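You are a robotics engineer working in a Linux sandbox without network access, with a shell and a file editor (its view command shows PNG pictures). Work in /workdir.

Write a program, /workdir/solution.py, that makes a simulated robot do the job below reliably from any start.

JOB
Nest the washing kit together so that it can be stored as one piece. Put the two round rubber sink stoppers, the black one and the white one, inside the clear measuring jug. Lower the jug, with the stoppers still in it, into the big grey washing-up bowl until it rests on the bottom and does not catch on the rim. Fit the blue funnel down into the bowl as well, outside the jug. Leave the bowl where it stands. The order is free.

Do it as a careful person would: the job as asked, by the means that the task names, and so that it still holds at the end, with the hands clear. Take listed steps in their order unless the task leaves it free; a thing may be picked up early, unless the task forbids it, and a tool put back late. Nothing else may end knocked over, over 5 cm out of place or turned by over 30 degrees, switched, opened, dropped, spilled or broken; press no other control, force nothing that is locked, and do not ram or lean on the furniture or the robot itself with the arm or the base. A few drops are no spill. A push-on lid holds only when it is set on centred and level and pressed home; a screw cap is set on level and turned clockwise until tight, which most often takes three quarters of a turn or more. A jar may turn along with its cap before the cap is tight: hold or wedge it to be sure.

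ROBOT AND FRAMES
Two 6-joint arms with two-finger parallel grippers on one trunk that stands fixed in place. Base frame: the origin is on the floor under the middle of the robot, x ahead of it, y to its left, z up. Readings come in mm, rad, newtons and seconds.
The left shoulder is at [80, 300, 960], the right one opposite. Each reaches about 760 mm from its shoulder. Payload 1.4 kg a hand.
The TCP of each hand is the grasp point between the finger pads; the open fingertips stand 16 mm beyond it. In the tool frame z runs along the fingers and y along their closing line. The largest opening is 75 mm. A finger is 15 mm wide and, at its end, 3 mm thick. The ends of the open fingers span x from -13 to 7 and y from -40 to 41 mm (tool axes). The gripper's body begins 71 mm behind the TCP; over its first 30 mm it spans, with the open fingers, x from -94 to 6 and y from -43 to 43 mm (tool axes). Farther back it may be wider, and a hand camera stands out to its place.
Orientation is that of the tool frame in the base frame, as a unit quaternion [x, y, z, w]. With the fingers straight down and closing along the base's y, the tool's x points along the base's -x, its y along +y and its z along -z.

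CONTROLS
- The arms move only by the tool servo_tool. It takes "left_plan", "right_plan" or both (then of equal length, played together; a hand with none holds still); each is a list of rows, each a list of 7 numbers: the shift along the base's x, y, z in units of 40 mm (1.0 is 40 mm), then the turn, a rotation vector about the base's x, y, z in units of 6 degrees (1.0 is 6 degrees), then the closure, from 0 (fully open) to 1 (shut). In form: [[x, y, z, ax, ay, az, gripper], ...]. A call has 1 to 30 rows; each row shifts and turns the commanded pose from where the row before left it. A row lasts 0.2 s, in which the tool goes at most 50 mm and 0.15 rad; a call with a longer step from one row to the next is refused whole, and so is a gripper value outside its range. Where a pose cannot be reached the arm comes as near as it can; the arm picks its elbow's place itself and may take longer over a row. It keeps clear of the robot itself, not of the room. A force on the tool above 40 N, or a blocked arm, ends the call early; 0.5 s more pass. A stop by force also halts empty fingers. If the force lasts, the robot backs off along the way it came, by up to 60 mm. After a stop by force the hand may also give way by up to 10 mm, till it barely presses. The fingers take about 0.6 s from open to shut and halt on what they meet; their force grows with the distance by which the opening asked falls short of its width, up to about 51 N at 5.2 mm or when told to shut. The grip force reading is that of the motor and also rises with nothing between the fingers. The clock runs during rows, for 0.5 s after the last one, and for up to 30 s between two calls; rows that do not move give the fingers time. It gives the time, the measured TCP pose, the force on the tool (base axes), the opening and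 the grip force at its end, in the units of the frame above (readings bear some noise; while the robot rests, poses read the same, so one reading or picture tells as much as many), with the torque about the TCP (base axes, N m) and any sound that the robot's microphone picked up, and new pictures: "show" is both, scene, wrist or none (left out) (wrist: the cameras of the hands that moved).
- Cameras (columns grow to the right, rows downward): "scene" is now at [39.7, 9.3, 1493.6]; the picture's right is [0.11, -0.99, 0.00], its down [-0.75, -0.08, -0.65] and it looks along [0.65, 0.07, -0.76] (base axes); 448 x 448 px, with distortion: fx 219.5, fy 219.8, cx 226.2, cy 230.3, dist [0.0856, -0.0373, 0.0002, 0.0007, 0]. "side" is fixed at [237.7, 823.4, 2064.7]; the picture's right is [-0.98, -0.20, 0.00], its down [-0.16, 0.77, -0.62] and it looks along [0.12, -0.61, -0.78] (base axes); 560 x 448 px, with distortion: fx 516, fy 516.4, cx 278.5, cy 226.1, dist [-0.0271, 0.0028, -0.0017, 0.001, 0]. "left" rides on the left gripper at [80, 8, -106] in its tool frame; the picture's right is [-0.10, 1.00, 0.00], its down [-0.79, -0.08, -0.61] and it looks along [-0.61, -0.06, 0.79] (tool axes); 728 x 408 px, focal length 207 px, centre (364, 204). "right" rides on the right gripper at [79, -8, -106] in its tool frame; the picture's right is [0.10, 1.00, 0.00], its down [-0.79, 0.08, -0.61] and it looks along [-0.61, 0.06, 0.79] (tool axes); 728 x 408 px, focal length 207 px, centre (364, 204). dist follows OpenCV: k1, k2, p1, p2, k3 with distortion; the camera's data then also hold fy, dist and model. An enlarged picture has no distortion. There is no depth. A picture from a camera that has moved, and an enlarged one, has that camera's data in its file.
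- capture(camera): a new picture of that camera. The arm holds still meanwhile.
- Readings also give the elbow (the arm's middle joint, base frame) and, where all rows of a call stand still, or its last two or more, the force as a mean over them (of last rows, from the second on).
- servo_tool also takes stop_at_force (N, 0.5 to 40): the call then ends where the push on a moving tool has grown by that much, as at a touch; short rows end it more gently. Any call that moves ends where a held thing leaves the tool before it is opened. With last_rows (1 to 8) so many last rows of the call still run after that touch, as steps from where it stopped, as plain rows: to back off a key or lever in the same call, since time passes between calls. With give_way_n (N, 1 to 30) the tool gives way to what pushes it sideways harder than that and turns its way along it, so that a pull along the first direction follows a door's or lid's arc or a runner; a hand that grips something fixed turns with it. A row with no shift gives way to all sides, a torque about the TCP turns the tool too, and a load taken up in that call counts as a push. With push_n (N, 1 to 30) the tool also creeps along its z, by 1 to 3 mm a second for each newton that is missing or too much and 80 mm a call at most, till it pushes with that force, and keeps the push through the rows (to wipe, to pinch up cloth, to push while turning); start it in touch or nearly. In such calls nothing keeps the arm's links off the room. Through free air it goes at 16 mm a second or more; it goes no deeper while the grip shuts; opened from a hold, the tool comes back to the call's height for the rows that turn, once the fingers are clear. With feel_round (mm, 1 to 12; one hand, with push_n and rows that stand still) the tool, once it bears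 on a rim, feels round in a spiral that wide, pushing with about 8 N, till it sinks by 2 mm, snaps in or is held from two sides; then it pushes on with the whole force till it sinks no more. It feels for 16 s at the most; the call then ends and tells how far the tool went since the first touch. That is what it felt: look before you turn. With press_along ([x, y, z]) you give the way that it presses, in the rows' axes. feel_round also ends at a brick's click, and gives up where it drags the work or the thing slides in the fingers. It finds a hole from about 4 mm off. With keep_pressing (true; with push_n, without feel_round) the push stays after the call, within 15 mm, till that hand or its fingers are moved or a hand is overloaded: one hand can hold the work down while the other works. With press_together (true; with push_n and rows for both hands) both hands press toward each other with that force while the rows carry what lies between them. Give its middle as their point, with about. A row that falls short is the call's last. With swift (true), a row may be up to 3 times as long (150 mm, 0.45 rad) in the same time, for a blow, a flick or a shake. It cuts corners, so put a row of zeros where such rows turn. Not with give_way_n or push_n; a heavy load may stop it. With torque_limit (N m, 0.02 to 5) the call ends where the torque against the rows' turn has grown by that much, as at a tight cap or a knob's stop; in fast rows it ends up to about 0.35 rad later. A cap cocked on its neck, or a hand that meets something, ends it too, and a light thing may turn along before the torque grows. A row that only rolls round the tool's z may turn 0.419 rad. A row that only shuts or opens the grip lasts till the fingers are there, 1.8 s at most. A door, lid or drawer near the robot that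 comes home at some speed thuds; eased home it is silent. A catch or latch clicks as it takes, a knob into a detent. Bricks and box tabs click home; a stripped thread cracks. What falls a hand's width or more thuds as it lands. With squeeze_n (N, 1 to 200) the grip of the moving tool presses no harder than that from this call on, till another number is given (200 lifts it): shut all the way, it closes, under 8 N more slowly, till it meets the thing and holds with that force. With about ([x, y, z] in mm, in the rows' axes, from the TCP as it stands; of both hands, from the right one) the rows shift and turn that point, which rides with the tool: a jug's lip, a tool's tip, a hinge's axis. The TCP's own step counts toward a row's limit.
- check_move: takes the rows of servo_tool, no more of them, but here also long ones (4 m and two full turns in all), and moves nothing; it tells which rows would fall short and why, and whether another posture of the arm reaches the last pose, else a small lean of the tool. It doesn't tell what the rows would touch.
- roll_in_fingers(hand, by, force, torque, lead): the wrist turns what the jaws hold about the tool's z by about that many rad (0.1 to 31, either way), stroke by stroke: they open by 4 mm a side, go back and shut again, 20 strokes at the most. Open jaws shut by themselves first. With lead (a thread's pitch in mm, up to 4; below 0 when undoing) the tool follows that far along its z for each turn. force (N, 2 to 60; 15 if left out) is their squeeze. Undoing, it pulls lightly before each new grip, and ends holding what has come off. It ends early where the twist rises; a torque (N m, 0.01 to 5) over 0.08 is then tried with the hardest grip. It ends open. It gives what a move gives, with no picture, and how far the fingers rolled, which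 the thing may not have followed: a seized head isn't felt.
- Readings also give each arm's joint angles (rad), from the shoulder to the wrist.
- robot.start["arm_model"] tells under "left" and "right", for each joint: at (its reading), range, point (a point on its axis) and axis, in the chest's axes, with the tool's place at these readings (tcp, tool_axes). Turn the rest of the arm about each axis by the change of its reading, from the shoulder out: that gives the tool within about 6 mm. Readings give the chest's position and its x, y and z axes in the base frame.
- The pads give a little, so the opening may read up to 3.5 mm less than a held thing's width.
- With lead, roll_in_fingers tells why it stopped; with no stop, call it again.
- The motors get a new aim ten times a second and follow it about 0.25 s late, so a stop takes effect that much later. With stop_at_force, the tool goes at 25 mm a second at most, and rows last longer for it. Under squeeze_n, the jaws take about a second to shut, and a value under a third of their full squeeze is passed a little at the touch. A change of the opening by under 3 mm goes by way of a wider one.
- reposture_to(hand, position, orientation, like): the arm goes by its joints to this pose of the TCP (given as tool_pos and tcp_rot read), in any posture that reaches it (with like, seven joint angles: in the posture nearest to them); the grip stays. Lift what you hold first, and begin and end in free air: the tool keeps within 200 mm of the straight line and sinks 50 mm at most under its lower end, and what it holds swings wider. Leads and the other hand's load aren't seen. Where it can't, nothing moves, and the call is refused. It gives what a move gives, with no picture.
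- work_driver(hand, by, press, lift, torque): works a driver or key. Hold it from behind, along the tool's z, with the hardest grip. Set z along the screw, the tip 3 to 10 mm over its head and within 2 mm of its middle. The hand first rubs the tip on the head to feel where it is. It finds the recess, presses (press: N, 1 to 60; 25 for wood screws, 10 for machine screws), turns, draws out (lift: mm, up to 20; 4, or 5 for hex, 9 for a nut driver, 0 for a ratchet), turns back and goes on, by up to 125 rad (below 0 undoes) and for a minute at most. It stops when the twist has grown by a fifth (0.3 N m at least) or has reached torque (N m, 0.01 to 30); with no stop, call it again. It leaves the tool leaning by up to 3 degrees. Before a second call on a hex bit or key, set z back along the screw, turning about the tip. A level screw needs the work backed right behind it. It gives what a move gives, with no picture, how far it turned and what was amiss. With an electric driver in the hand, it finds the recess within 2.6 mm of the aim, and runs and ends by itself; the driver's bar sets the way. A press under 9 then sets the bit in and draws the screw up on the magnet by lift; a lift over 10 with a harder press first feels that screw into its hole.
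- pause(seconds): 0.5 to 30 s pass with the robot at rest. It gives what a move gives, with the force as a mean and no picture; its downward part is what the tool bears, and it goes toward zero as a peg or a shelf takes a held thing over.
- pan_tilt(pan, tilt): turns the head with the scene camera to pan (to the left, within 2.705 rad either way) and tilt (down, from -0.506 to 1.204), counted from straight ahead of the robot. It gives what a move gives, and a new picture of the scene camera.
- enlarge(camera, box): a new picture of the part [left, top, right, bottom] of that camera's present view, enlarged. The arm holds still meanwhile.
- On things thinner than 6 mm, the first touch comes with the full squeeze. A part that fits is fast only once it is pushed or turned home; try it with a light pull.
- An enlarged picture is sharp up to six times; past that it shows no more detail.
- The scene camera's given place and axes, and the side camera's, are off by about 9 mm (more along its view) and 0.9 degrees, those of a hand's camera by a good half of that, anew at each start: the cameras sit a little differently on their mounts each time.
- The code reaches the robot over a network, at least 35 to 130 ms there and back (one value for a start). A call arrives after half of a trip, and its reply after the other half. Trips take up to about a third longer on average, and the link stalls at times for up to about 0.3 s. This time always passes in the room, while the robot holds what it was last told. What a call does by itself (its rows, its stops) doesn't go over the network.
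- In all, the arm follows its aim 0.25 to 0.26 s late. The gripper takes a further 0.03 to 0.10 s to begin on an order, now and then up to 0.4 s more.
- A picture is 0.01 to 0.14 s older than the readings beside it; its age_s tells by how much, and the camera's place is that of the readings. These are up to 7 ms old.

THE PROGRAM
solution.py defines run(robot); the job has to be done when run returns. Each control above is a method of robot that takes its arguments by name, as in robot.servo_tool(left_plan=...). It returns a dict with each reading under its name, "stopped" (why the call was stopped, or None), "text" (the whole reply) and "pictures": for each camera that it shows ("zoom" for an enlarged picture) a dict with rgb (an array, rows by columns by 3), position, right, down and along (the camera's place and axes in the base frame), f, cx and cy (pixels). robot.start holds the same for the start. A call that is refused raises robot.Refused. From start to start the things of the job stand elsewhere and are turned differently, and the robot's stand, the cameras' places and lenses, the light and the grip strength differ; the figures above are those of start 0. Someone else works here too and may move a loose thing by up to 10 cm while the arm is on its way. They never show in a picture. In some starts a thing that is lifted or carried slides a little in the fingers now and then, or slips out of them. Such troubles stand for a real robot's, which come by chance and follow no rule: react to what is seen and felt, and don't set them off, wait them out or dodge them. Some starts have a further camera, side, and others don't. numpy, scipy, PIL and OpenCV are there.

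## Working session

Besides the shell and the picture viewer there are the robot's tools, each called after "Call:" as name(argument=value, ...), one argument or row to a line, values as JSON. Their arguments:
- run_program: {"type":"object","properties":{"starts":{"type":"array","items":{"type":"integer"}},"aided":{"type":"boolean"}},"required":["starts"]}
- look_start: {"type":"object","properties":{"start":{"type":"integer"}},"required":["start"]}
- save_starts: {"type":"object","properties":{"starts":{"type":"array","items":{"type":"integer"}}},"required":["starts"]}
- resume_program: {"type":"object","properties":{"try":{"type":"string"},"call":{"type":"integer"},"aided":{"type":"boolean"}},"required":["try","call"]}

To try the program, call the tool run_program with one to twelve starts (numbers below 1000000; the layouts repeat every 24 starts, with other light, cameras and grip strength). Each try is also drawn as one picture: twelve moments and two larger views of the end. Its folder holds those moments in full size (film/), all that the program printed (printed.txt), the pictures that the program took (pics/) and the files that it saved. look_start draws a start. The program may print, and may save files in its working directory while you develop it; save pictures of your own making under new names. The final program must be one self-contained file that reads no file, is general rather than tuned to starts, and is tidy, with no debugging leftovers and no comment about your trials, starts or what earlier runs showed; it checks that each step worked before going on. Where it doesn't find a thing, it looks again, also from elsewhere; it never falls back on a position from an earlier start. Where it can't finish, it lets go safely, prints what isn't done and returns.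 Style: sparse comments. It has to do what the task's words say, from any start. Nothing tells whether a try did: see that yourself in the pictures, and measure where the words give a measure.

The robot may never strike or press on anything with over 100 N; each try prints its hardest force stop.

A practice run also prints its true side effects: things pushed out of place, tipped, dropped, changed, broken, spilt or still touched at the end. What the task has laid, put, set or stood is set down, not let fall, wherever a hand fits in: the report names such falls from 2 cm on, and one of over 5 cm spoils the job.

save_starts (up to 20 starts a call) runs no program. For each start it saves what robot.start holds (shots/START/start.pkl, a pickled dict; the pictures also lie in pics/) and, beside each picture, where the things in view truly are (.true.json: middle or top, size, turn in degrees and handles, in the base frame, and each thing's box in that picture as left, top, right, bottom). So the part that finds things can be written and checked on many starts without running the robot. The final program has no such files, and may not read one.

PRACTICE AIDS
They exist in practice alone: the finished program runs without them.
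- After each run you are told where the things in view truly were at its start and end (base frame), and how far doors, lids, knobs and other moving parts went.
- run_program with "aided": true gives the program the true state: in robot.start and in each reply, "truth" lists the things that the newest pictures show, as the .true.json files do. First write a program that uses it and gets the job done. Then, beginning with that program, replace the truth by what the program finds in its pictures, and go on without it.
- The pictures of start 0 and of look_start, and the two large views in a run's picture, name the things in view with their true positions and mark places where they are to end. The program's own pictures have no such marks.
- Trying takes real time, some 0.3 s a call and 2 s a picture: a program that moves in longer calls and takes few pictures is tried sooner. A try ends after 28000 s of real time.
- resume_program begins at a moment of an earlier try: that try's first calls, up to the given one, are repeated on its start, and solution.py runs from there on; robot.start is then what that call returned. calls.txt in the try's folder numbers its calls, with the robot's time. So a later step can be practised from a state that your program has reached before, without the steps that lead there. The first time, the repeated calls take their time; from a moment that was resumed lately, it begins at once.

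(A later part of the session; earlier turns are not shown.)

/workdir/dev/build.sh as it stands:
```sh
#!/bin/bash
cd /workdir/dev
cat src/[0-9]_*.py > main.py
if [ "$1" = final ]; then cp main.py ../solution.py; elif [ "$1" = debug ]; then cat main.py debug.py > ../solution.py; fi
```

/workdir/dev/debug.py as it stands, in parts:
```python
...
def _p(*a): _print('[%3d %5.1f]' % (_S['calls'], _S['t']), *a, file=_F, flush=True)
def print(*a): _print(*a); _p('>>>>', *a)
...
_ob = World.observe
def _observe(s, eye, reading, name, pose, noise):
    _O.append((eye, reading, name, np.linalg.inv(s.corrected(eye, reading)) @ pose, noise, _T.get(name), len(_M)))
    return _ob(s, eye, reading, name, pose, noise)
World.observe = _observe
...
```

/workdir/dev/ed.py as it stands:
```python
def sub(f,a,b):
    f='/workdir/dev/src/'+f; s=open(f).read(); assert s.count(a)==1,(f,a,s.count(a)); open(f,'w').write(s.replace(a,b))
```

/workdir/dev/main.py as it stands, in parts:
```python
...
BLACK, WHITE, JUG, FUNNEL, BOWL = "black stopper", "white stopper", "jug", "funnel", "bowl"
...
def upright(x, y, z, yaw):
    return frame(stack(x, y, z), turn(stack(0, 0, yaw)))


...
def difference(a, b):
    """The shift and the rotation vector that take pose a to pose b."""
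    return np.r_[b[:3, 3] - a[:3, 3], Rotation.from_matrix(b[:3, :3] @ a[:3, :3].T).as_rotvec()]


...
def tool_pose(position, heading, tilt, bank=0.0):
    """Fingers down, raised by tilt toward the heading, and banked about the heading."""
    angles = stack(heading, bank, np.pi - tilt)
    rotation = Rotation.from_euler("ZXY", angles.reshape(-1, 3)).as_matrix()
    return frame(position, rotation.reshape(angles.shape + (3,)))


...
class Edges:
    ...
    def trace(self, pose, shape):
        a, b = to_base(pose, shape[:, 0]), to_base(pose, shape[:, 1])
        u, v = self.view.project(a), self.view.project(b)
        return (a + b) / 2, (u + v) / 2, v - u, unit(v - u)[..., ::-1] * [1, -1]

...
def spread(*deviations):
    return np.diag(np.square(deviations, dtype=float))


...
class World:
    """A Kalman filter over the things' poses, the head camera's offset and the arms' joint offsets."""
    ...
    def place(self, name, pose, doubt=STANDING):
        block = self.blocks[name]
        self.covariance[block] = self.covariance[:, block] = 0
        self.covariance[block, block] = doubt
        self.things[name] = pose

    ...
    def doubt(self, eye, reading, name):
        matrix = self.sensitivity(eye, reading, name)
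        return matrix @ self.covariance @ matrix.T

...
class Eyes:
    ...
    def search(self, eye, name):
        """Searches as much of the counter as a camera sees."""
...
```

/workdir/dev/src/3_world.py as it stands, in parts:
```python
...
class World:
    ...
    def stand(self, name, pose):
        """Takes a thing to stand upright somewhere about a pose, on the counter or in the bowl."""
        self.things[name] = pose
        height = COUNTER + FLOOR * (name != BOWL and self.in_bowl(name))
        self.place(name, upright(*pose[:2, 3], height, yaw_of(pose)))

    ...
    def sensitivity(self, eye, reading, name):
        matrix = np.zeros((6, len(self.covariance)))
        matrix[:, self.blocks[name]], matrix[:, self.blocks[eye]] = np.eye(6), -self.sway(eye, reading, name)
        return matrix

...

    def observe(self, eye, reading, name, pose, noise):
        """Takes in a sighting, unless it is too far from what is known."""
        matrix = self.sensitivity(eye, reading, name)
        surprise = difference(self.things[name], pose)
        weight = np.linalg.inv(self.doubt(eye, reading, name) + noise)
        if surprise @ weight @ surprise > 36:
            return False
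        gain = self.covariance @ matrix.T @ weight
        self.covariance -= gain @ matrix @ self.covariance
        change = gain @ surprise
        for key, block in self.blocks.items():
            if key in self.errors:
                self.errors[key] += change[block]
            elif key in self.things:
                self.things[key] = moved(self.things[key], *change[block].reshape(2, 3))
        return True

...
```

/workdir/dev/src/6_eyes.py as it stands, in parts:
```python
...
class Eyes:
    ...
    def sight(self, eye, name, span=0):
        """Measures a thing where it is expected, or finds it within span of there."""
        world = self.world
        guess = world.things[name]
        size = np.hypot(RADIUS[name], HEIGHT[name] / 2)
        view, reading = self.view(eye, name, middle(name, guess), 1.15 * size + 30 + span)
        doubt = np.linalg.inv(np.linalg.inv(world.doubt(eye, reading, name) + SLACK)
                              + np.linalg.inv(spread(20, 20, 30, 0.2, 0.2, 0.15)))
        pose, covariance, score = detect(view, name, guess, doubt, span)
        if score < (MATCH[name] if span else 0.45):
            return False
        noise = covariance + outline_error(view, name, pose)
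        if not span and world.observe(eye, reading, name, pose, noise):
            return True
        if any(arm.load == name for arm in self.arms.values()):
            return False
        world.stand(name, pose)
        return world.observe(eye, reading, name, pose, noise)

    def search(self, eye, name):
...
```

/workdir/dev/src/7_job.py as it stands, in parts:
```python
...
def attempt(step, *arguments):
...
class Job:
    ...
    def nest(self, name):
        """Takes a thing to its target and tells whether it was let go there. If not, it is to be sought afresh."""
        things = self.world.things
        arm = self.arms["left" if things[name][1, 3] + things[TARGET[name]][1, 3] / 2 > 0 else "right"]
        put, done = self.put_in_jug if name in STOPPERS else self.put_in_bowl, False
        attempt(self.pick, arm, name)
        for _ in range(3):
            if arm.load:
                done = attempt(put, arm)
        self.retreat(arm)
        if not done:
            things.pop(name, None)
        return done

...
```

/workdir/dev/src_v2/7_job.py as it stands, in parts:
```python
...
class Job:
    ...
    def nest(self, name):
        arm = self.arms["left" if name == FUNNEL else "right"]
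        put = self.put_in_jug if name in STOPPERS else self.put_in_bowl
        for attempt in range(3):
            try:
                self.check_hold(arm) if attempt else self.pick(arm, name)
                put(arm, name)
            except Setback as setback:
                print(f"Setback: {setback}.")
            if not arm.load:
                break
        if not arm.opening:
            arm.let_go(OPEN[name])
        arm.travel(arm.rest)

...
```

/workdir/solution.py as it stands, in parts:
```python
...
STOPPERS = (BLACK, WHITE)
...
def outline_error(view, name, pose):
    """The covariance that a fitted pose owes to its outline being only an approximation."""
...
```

View /workdir/dev/v.png

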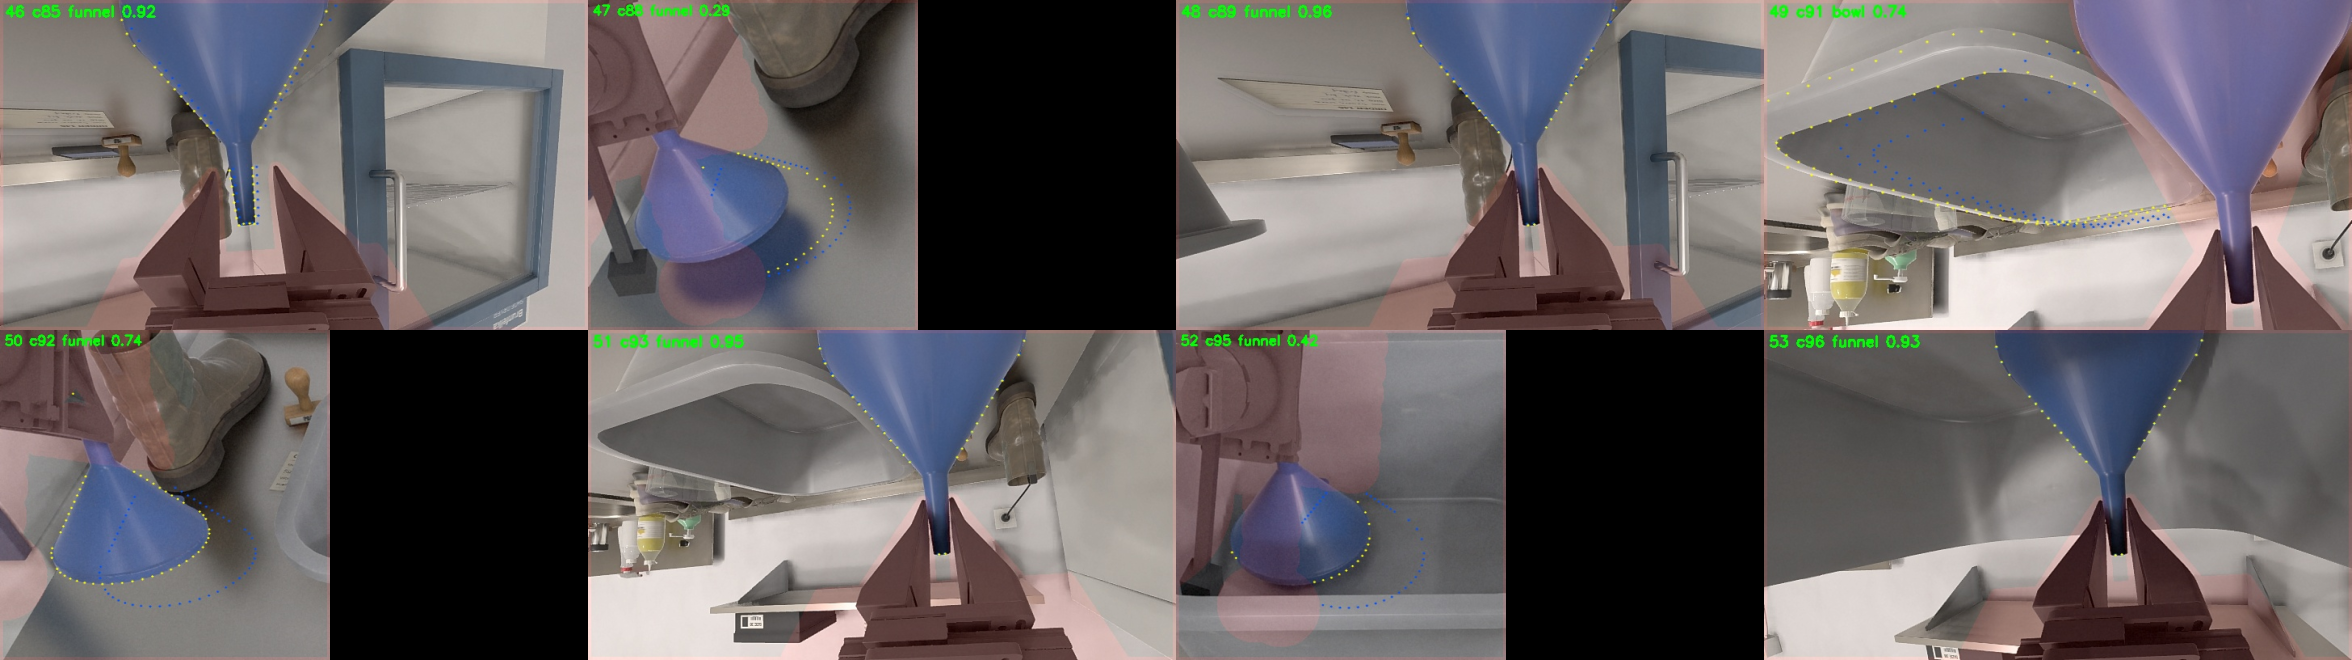

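View /workdir/dev/v2.png

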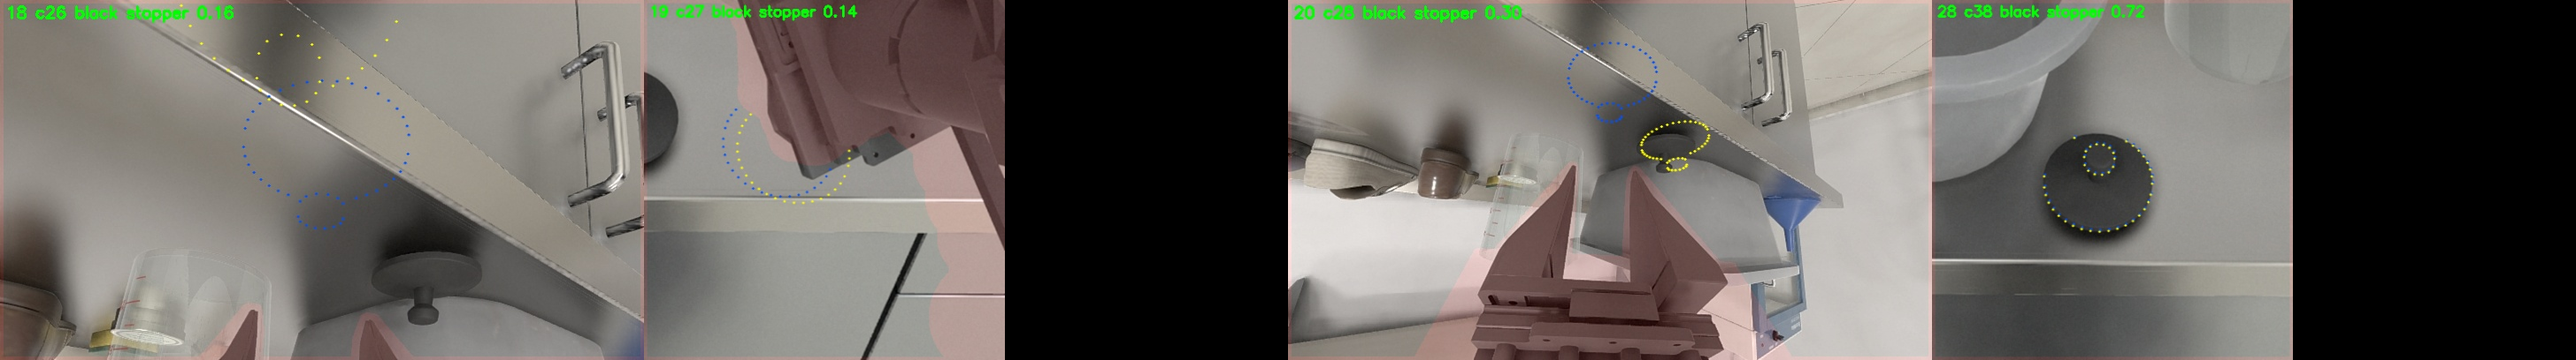

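```bash
cd /workdir/dev; cat > inn.py <<'E'
import sys,glob,re,numpy as np
np.set_printoptions(precision=0,suppress=True,linewidth=200)
num=lambda s:np.array(s.split(),float)
first={'left':[],'right':[]}; later=[]
for pat in sys.argv[1:]:
  for d in sorted(glob.glob('/workdir/runs/'+pat)):
    seen=set()
    for l in open(d+'/trace.txt'):
        m=re.search(r'(#\d+) sight (\w+) ([a-z ]+) (\d+) True q (\S+) vis (\S+) inn \[(.*?)\]',l)
        if not m or m[4]!='0' or int(l[1:4])<22: continue
        i=num(m[7]); h=np.hypot(*i[:2])
        if m[2] in first and m[2] not in seen: first[m[2]].append(h); seen.add(m[2])
        else: later.append(h)
        if h>20: print(d[-12:],m[1],m[2],m[3],i)
for k,v in first.items(): print(k,np.sort(v))
print(np.sort(later)[-40:],len(later))
E
python inn.py '011*' '012*' '014*' '015*'; python - <<'E'
from main import *
np.set_printoptions(precision=3,suppress=True,linewidth=200)
w=World(); print(np.sqrt(np.diag(w.covariance))[6:12])
w.place(FUNNEL,upright(606,449,858,0),spread(1,1,1,.01,.01,.01))
print(np.sqrt(np.diag(w.doubt('left',tool_pose([560,440,1030],.3,.8),FUNNEL))))
E
```

```text
/011_start10 #65 right jug [ 23.   0.   7.   0. -13.  -1.]
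/011_start16 #46 left funnel [19. -9.  8.  1. -2.  0.]
/012_start53 #43 left funnel [22. 10. 22.  2. -6.  0.]
/012_start91 #18 right black stopper [-23.  -7.   2.   0.  -1.  -0.]
014_start101 #48 left funnel [28.  4. 22.  1. -6.  0.]
014_start105 #43 left funnel [22.  3. 22.  1. -5. -0.]
015_start110 #18 right black stopper [21.  1.  9.  1. -2.  1.]
5_start24007 #43 left funnel [13. 56. -0.  1. -1. -0.]
5_start24007 #49 left bowl [-36. -43.  -0.  -1.   2.  -2.]
5_start24007 #54 scene bowl [37. 42.  1.  0.  0.  1.]
5_start24007 #55 scene funnel [30. 47.  0.  0. -0.  0.]
15_start4805 #43 left funnel [21. 10. 21.  2. -5.  0.]
left [ 1.  1.  1.  1.  2.  3.  4.  4.  4.  4.  4.  4.  5.  5.  5.  6.  6.  6.  6.  6.  6.  7.  8.  8.  8.  9.  9.  9. 10. 10. 10. 11. 11. 11. 12. 12. 14. 16. 17. 17. 18. 20. 21. 23. 23. 24. 29. 57.]
right [ 1.  2.  2.  2.  3.  3.  3.  3.  3.  4.  5.  5.  5.  5.  6.  6.  6.  7.  7.  8.  8.  8.  8. 10. 10. 10. 11. 12. 12. 12. 12. 12. 12. 12. 14. 14. 15. 15. 16. 16. 17. 18. 18. 18. 18. 18. 21. 24.]
[11. 11. 11. 11. 11. 11. 11. 11. 11. 11. 11. 11. 12. 12. 12. 12. 12. 12. 12. 12. 12. 12. 12. 12. 13. 13. 13. 14. 14. 15. 15. 15. 16. 16. 17. 18. 23. 56. 56. 56.] 2315
[0.025 0.05  0.062 0.063 0.046 0.047]
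[ 9.494  9.622 13.876  0.037  0.052  0.045]
```

```bash
cd /workdir/dev; python - <<'E'
from ed import sub
sub('3_world.py','if surprise @ weight @ surprise > 36:','if surprise @ weight @ surprise > 22:')
s=open('debug.py').read()
s=s.replace("    return _ob(s, eye, reading, name, pose, noise)","    u = difference(s.things[name], pose); d2 = u @ np.linalg.solve(s.doubt(eye, reading, name) + noise, u); _p('   d2', eye, name, '%.1f' % d2)\n    return _ob(s, eye, reading, name, pose, noise)")
open('debug.py','w').write(s)
E
./build.sh debug
```

```text
(no output)
```

Call:
run_program(
  starts=[24007,101,105,91],
  aided=true,
)

```text
start 24007: the program ran to its end; ended at 199 s after 129 calls; force stops 0; side effects: none; picture: runs/016_start24007/film.png
truly, at the start (base frame, mm): black sink stopper middle [574.0, -137.0, 876.0], turned 174.0 degrees; measuring jug middle [694.0, -240.0, 930.0], turned -97.0 degrees; white sink stopper middle [518.0, -283.0, 876.0], turned -105.0 degrees; washing up bowl middle [650.0, 100.0, 933.0], turned -90.0 degrees; funnel middle [615.0, 453.0, 920.0], turned 26.0 degrees; top drawer middle [697.0, -507.0, 705.0], slid to 0.0 (shut 0.0, open 440.0); order card middle [810.0, 320.0, 858.0], turned -97.0 degrees; left cupboard door middle [529.0, 367.0, 475.0], turned to 0.0 degrees (shut 0.0, open 95.0); brown wax tin's lid middle [820.0, -180.0, 878.0], turned -90.0 degrees; brown wax tin middle [820.0, -180.0, 869.0], turned -90.0 degrees
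truly, at the end (base frame, mm): black sink stopper middle [590.0, 57.0, 884.0], turned 168.0 degrees; measuring jug middle [591.0, 38.0, 934.0], turned -61.0 degrees; white sink stopper middle [614.0, 58.0, 914.0], turned -54.0 degrees; washing up bowl middle [651.0, 100.0, 933.0], turned -90.0 degrees; funnel middle [703.0, 167.0, 924.0], turned -2.0 degrees
truly, parts that move: top drawer slides from 0 (shut) to 440 (open) mm: 0 at the start, 0 to 0 on the way, 0 at the end; left cupboard door turns from 0 (shut) to 95 (open) degrees: 0 at the start, 0 to 0 on the way, 0 at the end; right cupboard door turns from 0 (shut) to 95 (open) degrees: 0 at the start, 0 to 0 on the way, 0 at the end
The washing kit is nested.
cpu 48

start 101: the program ran to its end; ended at 201 s after 136 calls; force stops 0; side effects: none; picture: runs/016_start101/film.png
truly, at the start (base frame, mm): black sink stopper middle [579.0, -215.0, 876.0], turned 6.0 degrees; measuring jug middle [727.0, -262.0, 930.0], turned 112.0 degrees; white sink stopper middle [560.0, -314.0, 876.0], turned -27.0 degrees; washing up bowl middle [700.0, 50.0, 933.0], turned -90.0 degrees; funnel middle [620.0, 408.0, 920.0], turned 137.0 degrees
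truly, at the end (base frame, mm): black sink stopper middle [652.0, 11.0, 884.0], turned 9.0 degrees; measuring jug middle [636.0, 15.0, 934.0], turned 123.0 degrees; white sink stopper middle [670.0, -11.0, 905.0], turned 24.0 degrees; washing up bowl middle [700.0, 50.0, 933.0], turned -90.0 degrees; funnel middle [748.0, 126.0, 924.0], turned 144.0 degrees
truly, parts that move: top drawer slides from 0 (shut) to 440 (open) mm: 0 at the start, 0 to 0 on the way, 0 at the end; right cupboard door turns from 0 (shut) to 95 (open) degrees: 0 at the start, 0 to 0 on the way, 0 at the end
The washing kit is nested.
cpu 49

start 105: the program ran to its end; ended at 217 s after 143 calls; force stops 0; side effects: none; picture: runs/016_start105/film.png
truly, at the start (base frame, mm): black sink stopper middle [561.0, -217.0, 876.0], turned 160.0 degrees; measuring jug middle [700.0, -265.0, 930.0], turned -90.0 degrees; white sink stopper middle [630.0, -409.0, 876.0], turned -76.0 degrees; washing up bowl middle [700.0, 50.0, 933.0], turned -90.0 degrees; funnel middle [639.0, 457.0, 920.0], turned 170.0 degrees; left cupboard door middle [579.0, 317.0, 475.0], turned to 0.0 degrees (shut 0.0, open 95.0)
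truly, at the end (base frame, mm): black sink stopper middle [649.0, 12.0, 884.0], turned -176.0 degrees; measuring jug middle [643.0, -8.0, 934.0], turned -66.0 degrees; white sink stopper middle [651.0, 14.0, 921.0], turned -73.0 degrees; washing up bowl middle [700.0, 50.0, 933.0], turned -90.0 degrees; funnel middle [751.0, 128.0, 924.0], turned 137.0 degrees
truly, parts that move: left cupboard door turns from 0 (shut) to 95 (open) degrees: 0 at the start, 0 to 0 on the way, 0 at the end; top drawer slides from 0 (shut) to 440 (open) mm: 0 at the start, 0 to 0 on the way, 0 at the end; right cupboard door turns from 0 (shut) to 95 (open) degrees: 0 at the start, 0 to 0 on the way, 0 at the end; second drawer slides from 0 (shut) to 440 (open) mm: 0 at the start, 0 to 0 on the way, 0 at the end
The washing kit is nested.
cpu 50

start 91: the program ran to its end; ended at 195 s after 128 calls; force stops 0; side effects: none; picture: runs/016_start91/film.png
truly, at the start (base frame, mm): black sink stopper middle [534.0, -284.0, 876.0], turned 32.0 degrees; measuring jug middle [650.0, -315.0, 930.0], turned -90.0 degrees; white sink stopper middle [520.0, -435.0, 876.0], turned 159.0 degrees; washing up bowl middle [624.0, 27.0, 933.0], turned -1.0 degrees; funnel middle [552.0, 306.0, 920.0], turned -119.0 degrees; order card middle [810.0, 220.0, 858.0], turned -97.0 degrees; left cupboard door middle [529.0, 267.0, 475.0], turned to 0.0 degrees (shut 0.0, open 95.0)
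truly, at the end (base frame, mm): black sink stopper middle [563.0, 16.0, 884.0], turned 59.0 degrees; measuring jug middle [557.0, 1.0, 934.0], turned -69.0 degrees; white sink stopper middle [568.0, 40.0, 911.0], turned -172.0 degrees; washing up bowl middle [624.0, 27.0, 933.0], turned -1.0 degrees; funnel middle [680.0, 60.0, 924.0], turned -116.0 degrees
truly, parts that move: left cupboard door turns from 0 (shut) to 95 (open) degrees: 0 at the start, 0 to 0 on the way, 0 at the end; top drawer slides from 0 (shut) to 440 (open) mm: 0 at the start, 0 to 0 on the way, 0 at the end; right cupboard door turns from 0 (shut) to 95 (open) degrees: 0 at the start, 0 to 0 on the way, 0 at the end; second drawer slides from 0 (shut) to 440 (open) mm: 0 at the start, 0 to 0 on the way, 0 at the end
The washing kit is nested.
cpu 46
```

```bash
cd /workdir/dev; python summ.py '016*'; grep " d2 " ../runs/016*/trace.txt | awk '$NF>8' | cut -c9-; tail -32 ../runs/016_start24007/trace.txt | grep -v d2 | cut -c1-190
```

```text
016_start101 bla 34/34/36 whi 37/37/37 fun 99/100/99 jug 136/135/136 | minq 0.62 0.65 0.49 0.66 0.62 | [ 45  60.5]    !! None {'heard': 'thud'}; #39 right jug 0 F q0.44 v0.67; #61 right jug 0 F q0.43 v0.65; #64 right jug 0 F q0.38 v0.56; #67 right jug 0 F q0.44 v0.56
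016_start105 bla 33/33/33 whi 33/33/33 fun 103/103/103 jug 127/128/127 | minq 0.71 0.65 0.48 0.77 0.75 | #31 right white  0 F q0.07 v1.00; #32 scene white  0 F q0.04 v1.00; #33 right white  120 T q0.92 v1.00
        #31 white stopper moved [48. 46.  0.  5.] #38 jug moved [-4. -3.  0. -4.]
016_start24007 bla 34/34/34 whi 35/35/35 fun 101/101/101 jug 124/125/126 | minq 0.53 0.82 0.52 0.48 0.75 | 
016_start91 bla 34/34/34 whi 34/34/34 fun 101/101/102 jug 122/122/122 | minq 0.66 0.67 0.59 0.75 0.71 | 
016_start105/trace.txt:[ 82 118.0]    d2 scene jug 8.9
[111 168.2] #58 sight right jug 0 True q 0.60 vis 0.73 inn [ 0.1 -3.5 -0.7  0.3 -0.5 -0.9] err [-0.6 -3.3  0.2] eye [-0.   0.  -0.   0.8 -0.  -1. ]
[112 170.0]   fingers 0 7.8 50.0
[113 171.9]   follow right [ 669.3 -278.6 1013.   -30.5   54.4    2.9] off [-2.2 -0.7 -3.6 -0.3  1.1  0.3] [-7.0, -1.1, -4.0]
[114 171.9] #59 sight scene jug 0 True q 0.62 vis 0.53 inn [-4.2  0.5  0.9 -0.8 -2.   3.9] err [-0.6 -4.5  1.2] eye [ 3.6  8.8  6.1 -1.3 -1.   0.6]
[115 171.9] #60 sight right jug 0 True q 0.57 vis 0.62 inn [ 2.3 -2.3  2.4 -0.   0.3  3.7] err [ 0.5 -5.5  1.6] eye [-0.   0.  -0.   1.   0.1 -0.9]
[115 171.9]   GRIP jug True tcp [ 49.7 -22.  124.1] w 7.8 est [ 688.5 -231.5  882.6] 1 true [ 688. -226.  881.    1.]
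[116 178.2]   follow right [ 456.   -65.2 1172.    20.9   48.1    0. ] off [-0.8 -1.9 -1.2 -0.3  0.2 -0.2] [-0.5, 0.2, -1.4]
[117 178.2] #61 sight right bowl 0 True q 0.53 vis 0.91 inn [-0.1  7.9 -1.6  0.4  0.3  0.4] err [-2.2 -0.9 -0.1] eye [-0.   0.  -0.   1.3  0.6 -0.8]
[118 178.2] #62 sight scene jug 0 True q 0.72 vis 0.80 inn [-1.6 -0.  -2.2  0.6  0.8  1.7] err [-6.  -7.1  7.9] eye [ 2.6  8.7  5.9 -1.3 -0.9  0.7]
[119 178.2] #63 sight right jug 0 True q 0.52 vis 0.62 inn [-0.1  1.   1.4 -0.2 -0.1 -1.7] err [-6.5 -6.3  9. ] eye [-0.   0.  -0.   1.2  0.5 -0.9]
[119 178.2]   GRIP jug True tcp [ 50.3 -22.1 125.3] w 7.8 est [ 419.8  -31.9 1045. ] 7 true [ 426.3  -25.6 1036.     7. ]
[120 185.3]   follow right [ 591.6   -4.5 1013.2   -2.6   53.5    2.7] off [-2.5 -0.9 -4.9 -1.2  0.9  0.5] [-4.7, -3.6, -3.8]
[121 185.3] #64 sight scene jug 0 True q 0.55 vis 0.31 inn [ 2.1  2.2 -3.8 -0.3  0.1 -0.5] err [-1.2 -1.8  4.1] eye [ 1.6  8.3  5.7 -1.3 -0.9  0.7]
[121 185.3]   GRIP jug True tcp [ 51.1 -22.7 126.5] w 7.8 est [582.5  48.3 880.1] 2 true [583.7  50.1 876.    2. ]
[122 187.6]   follow right [588.5  -4.  985.9  -2.   52.6   1.4] off [ 2.3  2.8  5.   0.6 -0.6  0.1] [5.4, 5.4, 2.8]
[124 189.7]   fingers 26.0 25.7 0.0
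[125 191.9]   follow right [ 572.8   -2.1 1031.7   -1.8   52.7    1.7] off [ 0.3  0.6  1.4  0.  -0.1  0.2] [-1.6, -1.7, -2.6]
[126 198.2]   follow right [ 230. -480. 1050.  -46.   35.    0.] off [-0.6  0.5 -2.1  0.2  0.4 -0. ] [-0.9, 1.1, -2.8]
[127 198.2] #65 sight scene bowl 0 True q 0.75 vis 1.00 inn [ 1.3  0.3 -0.7  0.1 -0.1 -0.2] err [-2.2 -0.5 -0.1] eye [ 1.6  8.2  5.6 -1.3 -0.9  0.7]
[128 198.2] #66 sight scene funnel 0 True q 0.83 vis 0.82 inn [ 1.   0.3 -0.9 -0.  -0.1  0. ] err [ 0.3 -1.  -0. ] eye [ 1.6  8.2  5.5 -1.3 -0.9  0.7]
[129 198.2] #67 sight scene jug 0 True q 0.74 vis 0.65 inn [-2.4 -2.9  0.4 -0.5  0.4  0.6] err [ 1.3 -0.6  0. ] eye [ 1.6  8.2  5.6 -1.3 -0.9  0.7]
[129 198.2] >>>> The washing kit is nested.
[129 198.2] >>>> cpu 48
```

```bash
cd /workdir/dev; python - <<'E'
from ed import sub
sub('3_world.py','''    def observe(self, eye, reading, name, pose, noise):
        """Takes in a sighting, unless it is too far from what is known."""
        matrix = self.sensitivity(eye, reading, name)
        surprise = difference(self.things[name], pose)
        weight = np.linalg.inv(self.doubt(eye, reading, name) + noise)
        if surprise @ weight @ surprise > 22:
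            return False
        gain = self.covariance @ matrix.T @ weight
        self.covariance -= gain @ matrix @ self.covariance
        change = gain @ surprise
''','''    def surprise(self, eye, reading, name, pose, noise):
        """How many standard deviations a sighting lies from what is known."""
        offset = difference(self.things[name], pose)
        return np.sqrt(offset @ np.linalg.solve(self.doubt(eye, reading, name) + noise, offset))

    def observe(self, eye, reading, name, pose, noise):
        if self.surprise(eye, reading, name, pose, noise) > 6:
            return False
        matrix = self.sensitivity(eye, reading, name)
        gain = self.covariance @ matrix.T @ np.linalg.inv(self.doubt(eye, reading, name) + noise)
        self.covariance -= gain @ matrix @ self.covariance
        change = gain @ difference(self.things[name], pose)
''')
sub('6_eyes.py','''        noise = covariance + outline_error(view, name, pose)
        if not span and world.observe(eye, reading, name, pose, noise):
            return True
        if any(arm.load == name for arm in self.arms.values()):
            return False
        world.stand(name, pose)
        return world.observe(eye, reading, name, pose, noise)
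''','''        sighting = eye, reading, name, pose, covariance + outline_error(view, name, pose)
        held = any(arm.load == name for arm in self.arms.values())
        if not held and (span or world.surprise(*sighting) > 4):
            world.stand(name, pose)
        return world.observe(*sighting)
''')
sub('7_job.py','''        put, done = self.put_in_jug if name in STOPPERS else self.put_in_bowl, False
        attempt(self.pick, arm, name)
''','''        put = self.put_in_jug if name in STOPPERS else self.put_in_bowl
        attempt(self.pick, arm, name)
        done = False
''')
E
./build.sh final; cd ..; python -c "import solution"; rm -rf __pycache__; awk 'length>120' solution.py; grep -n -e "open(" -e "import " -e "print(" -e "# " solution.py; sed -n '/^# The job/,$p' solution.py | tail -75
```

```text
6:import cv2
7:import numpy as np
8:from scipy.linalg import block_diag
9:from scipy.ndimage import gaussian_filter1d, maximum_filter
10:from scipy.spatial.transform import Rotation
24:# Frames and the arm
148:# Solids
220:# Outlines, as short pieces (n, 2, 3) in a thing's frame, seen from a point in that frame
304:# Pictures
530:# What is known of the room
646:# Planning
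878:# Moving
885:    # By how much the soft joints trail their command: with friction, at rest, and under the jug.
1025:# Looking
1128:# The job
1138:        print(f"Setback: {setback}.")
1311:        print(f"Giving up: {error!r}")
1315:        print(f"Not done: the {name} is not in the {TARGET[name]}.")
1317:        print("The washing kit is nested.")
        self.check_hold(arm)
        arm.lower(level)
        where = arm.pose() @ arm.grip
        if where[2, 3] > level + 20:
            raise Setback(f"the {name} does not go all the way down")
        arm.let_go(RELEASE[name])
        self.world.stand(name, where)

    def retreat(self, arm):
        """Puts back what the hand still holds, and takes the hand out of the way."""
        if arm.load:
            attempt(self.set_down, arm, arm.origin @ np.linalg.inv(arm.grip), arm.origin[2, 3])
        if arm.load:
            attempt(arm.lower, COUNTER)
        if not arm.opening:
            attempt(arm.let_go, OPEN[JUG])
        for _ in range(3):
            if attempt(arm.travel, arm.rest):
                return
            attempt(arm.follow, [drawn_back(arm.pose(), 0.3, 35)], 12)

    def nest(self, name):
        """Takes a thing to its target and tells whether it was let go there. If not, it is to be sought afresh."""
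        things = self.world.things
        arm = self.arms["left" if things[name][1, 3] + things[TARGET[name]][1, 3] / 2 > 0 else "right"]
        put = self.put_in_jug if name in STOPPERS else self.put_in_bowl
        attempt(self.pick, arm, name)
        done = False
        for _ in range(3):
            if arm.load:
                done = attempt(put, arm)
        self.retreat(arm)
        if not done:
            things.pop(name, None)
        return done

    def nest_stopper(self, name):
        """A stopper counts as in on two of three signs: let go there, its shade in the jug, nowhere else."""
        world, eyes = self.world, self.eyes
        before, sign = eyes.jug_shades(), 1 if name == WHITE else -1
        released = self.nest(name)
        shows = eyes.locate(JUG) and np.percentile(sign * (eyes.jug_shades() - before), 94) > 0.14
        if released and shows:
            world.stow(name)
        self.survey()
        if (released or shows) and name not in world.things:
            world.stow(name)

    def work(self):
        self.clear_view()
        self.survey()
        tries = dict.fromkeys(TARGET, 4)
        while ready := [name for name in self.remaining()
                        if tries[name] and {name, TARGET[name], BOWL} <= self.world.things.keys()]:
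            name = ready[0]
            tries[name] -= 1
            if name in STOPPERS:
                self.nest_stopper(name)
            else:
                self.nest(name)
                self.survey()


def run(robot):
    job = Job(robot)
    try:
        job.work()
    except Exception as error:
        print(f"Giving up: {error!r}")
        for arm in job.arms.values():
            job.retreat(arm)
    for name in job.remaining():
        print(f"Not done: the {name} is not in the {TARGET[name]}.")
    if not job.remaining():
        print("The washing kit is nested.")
```

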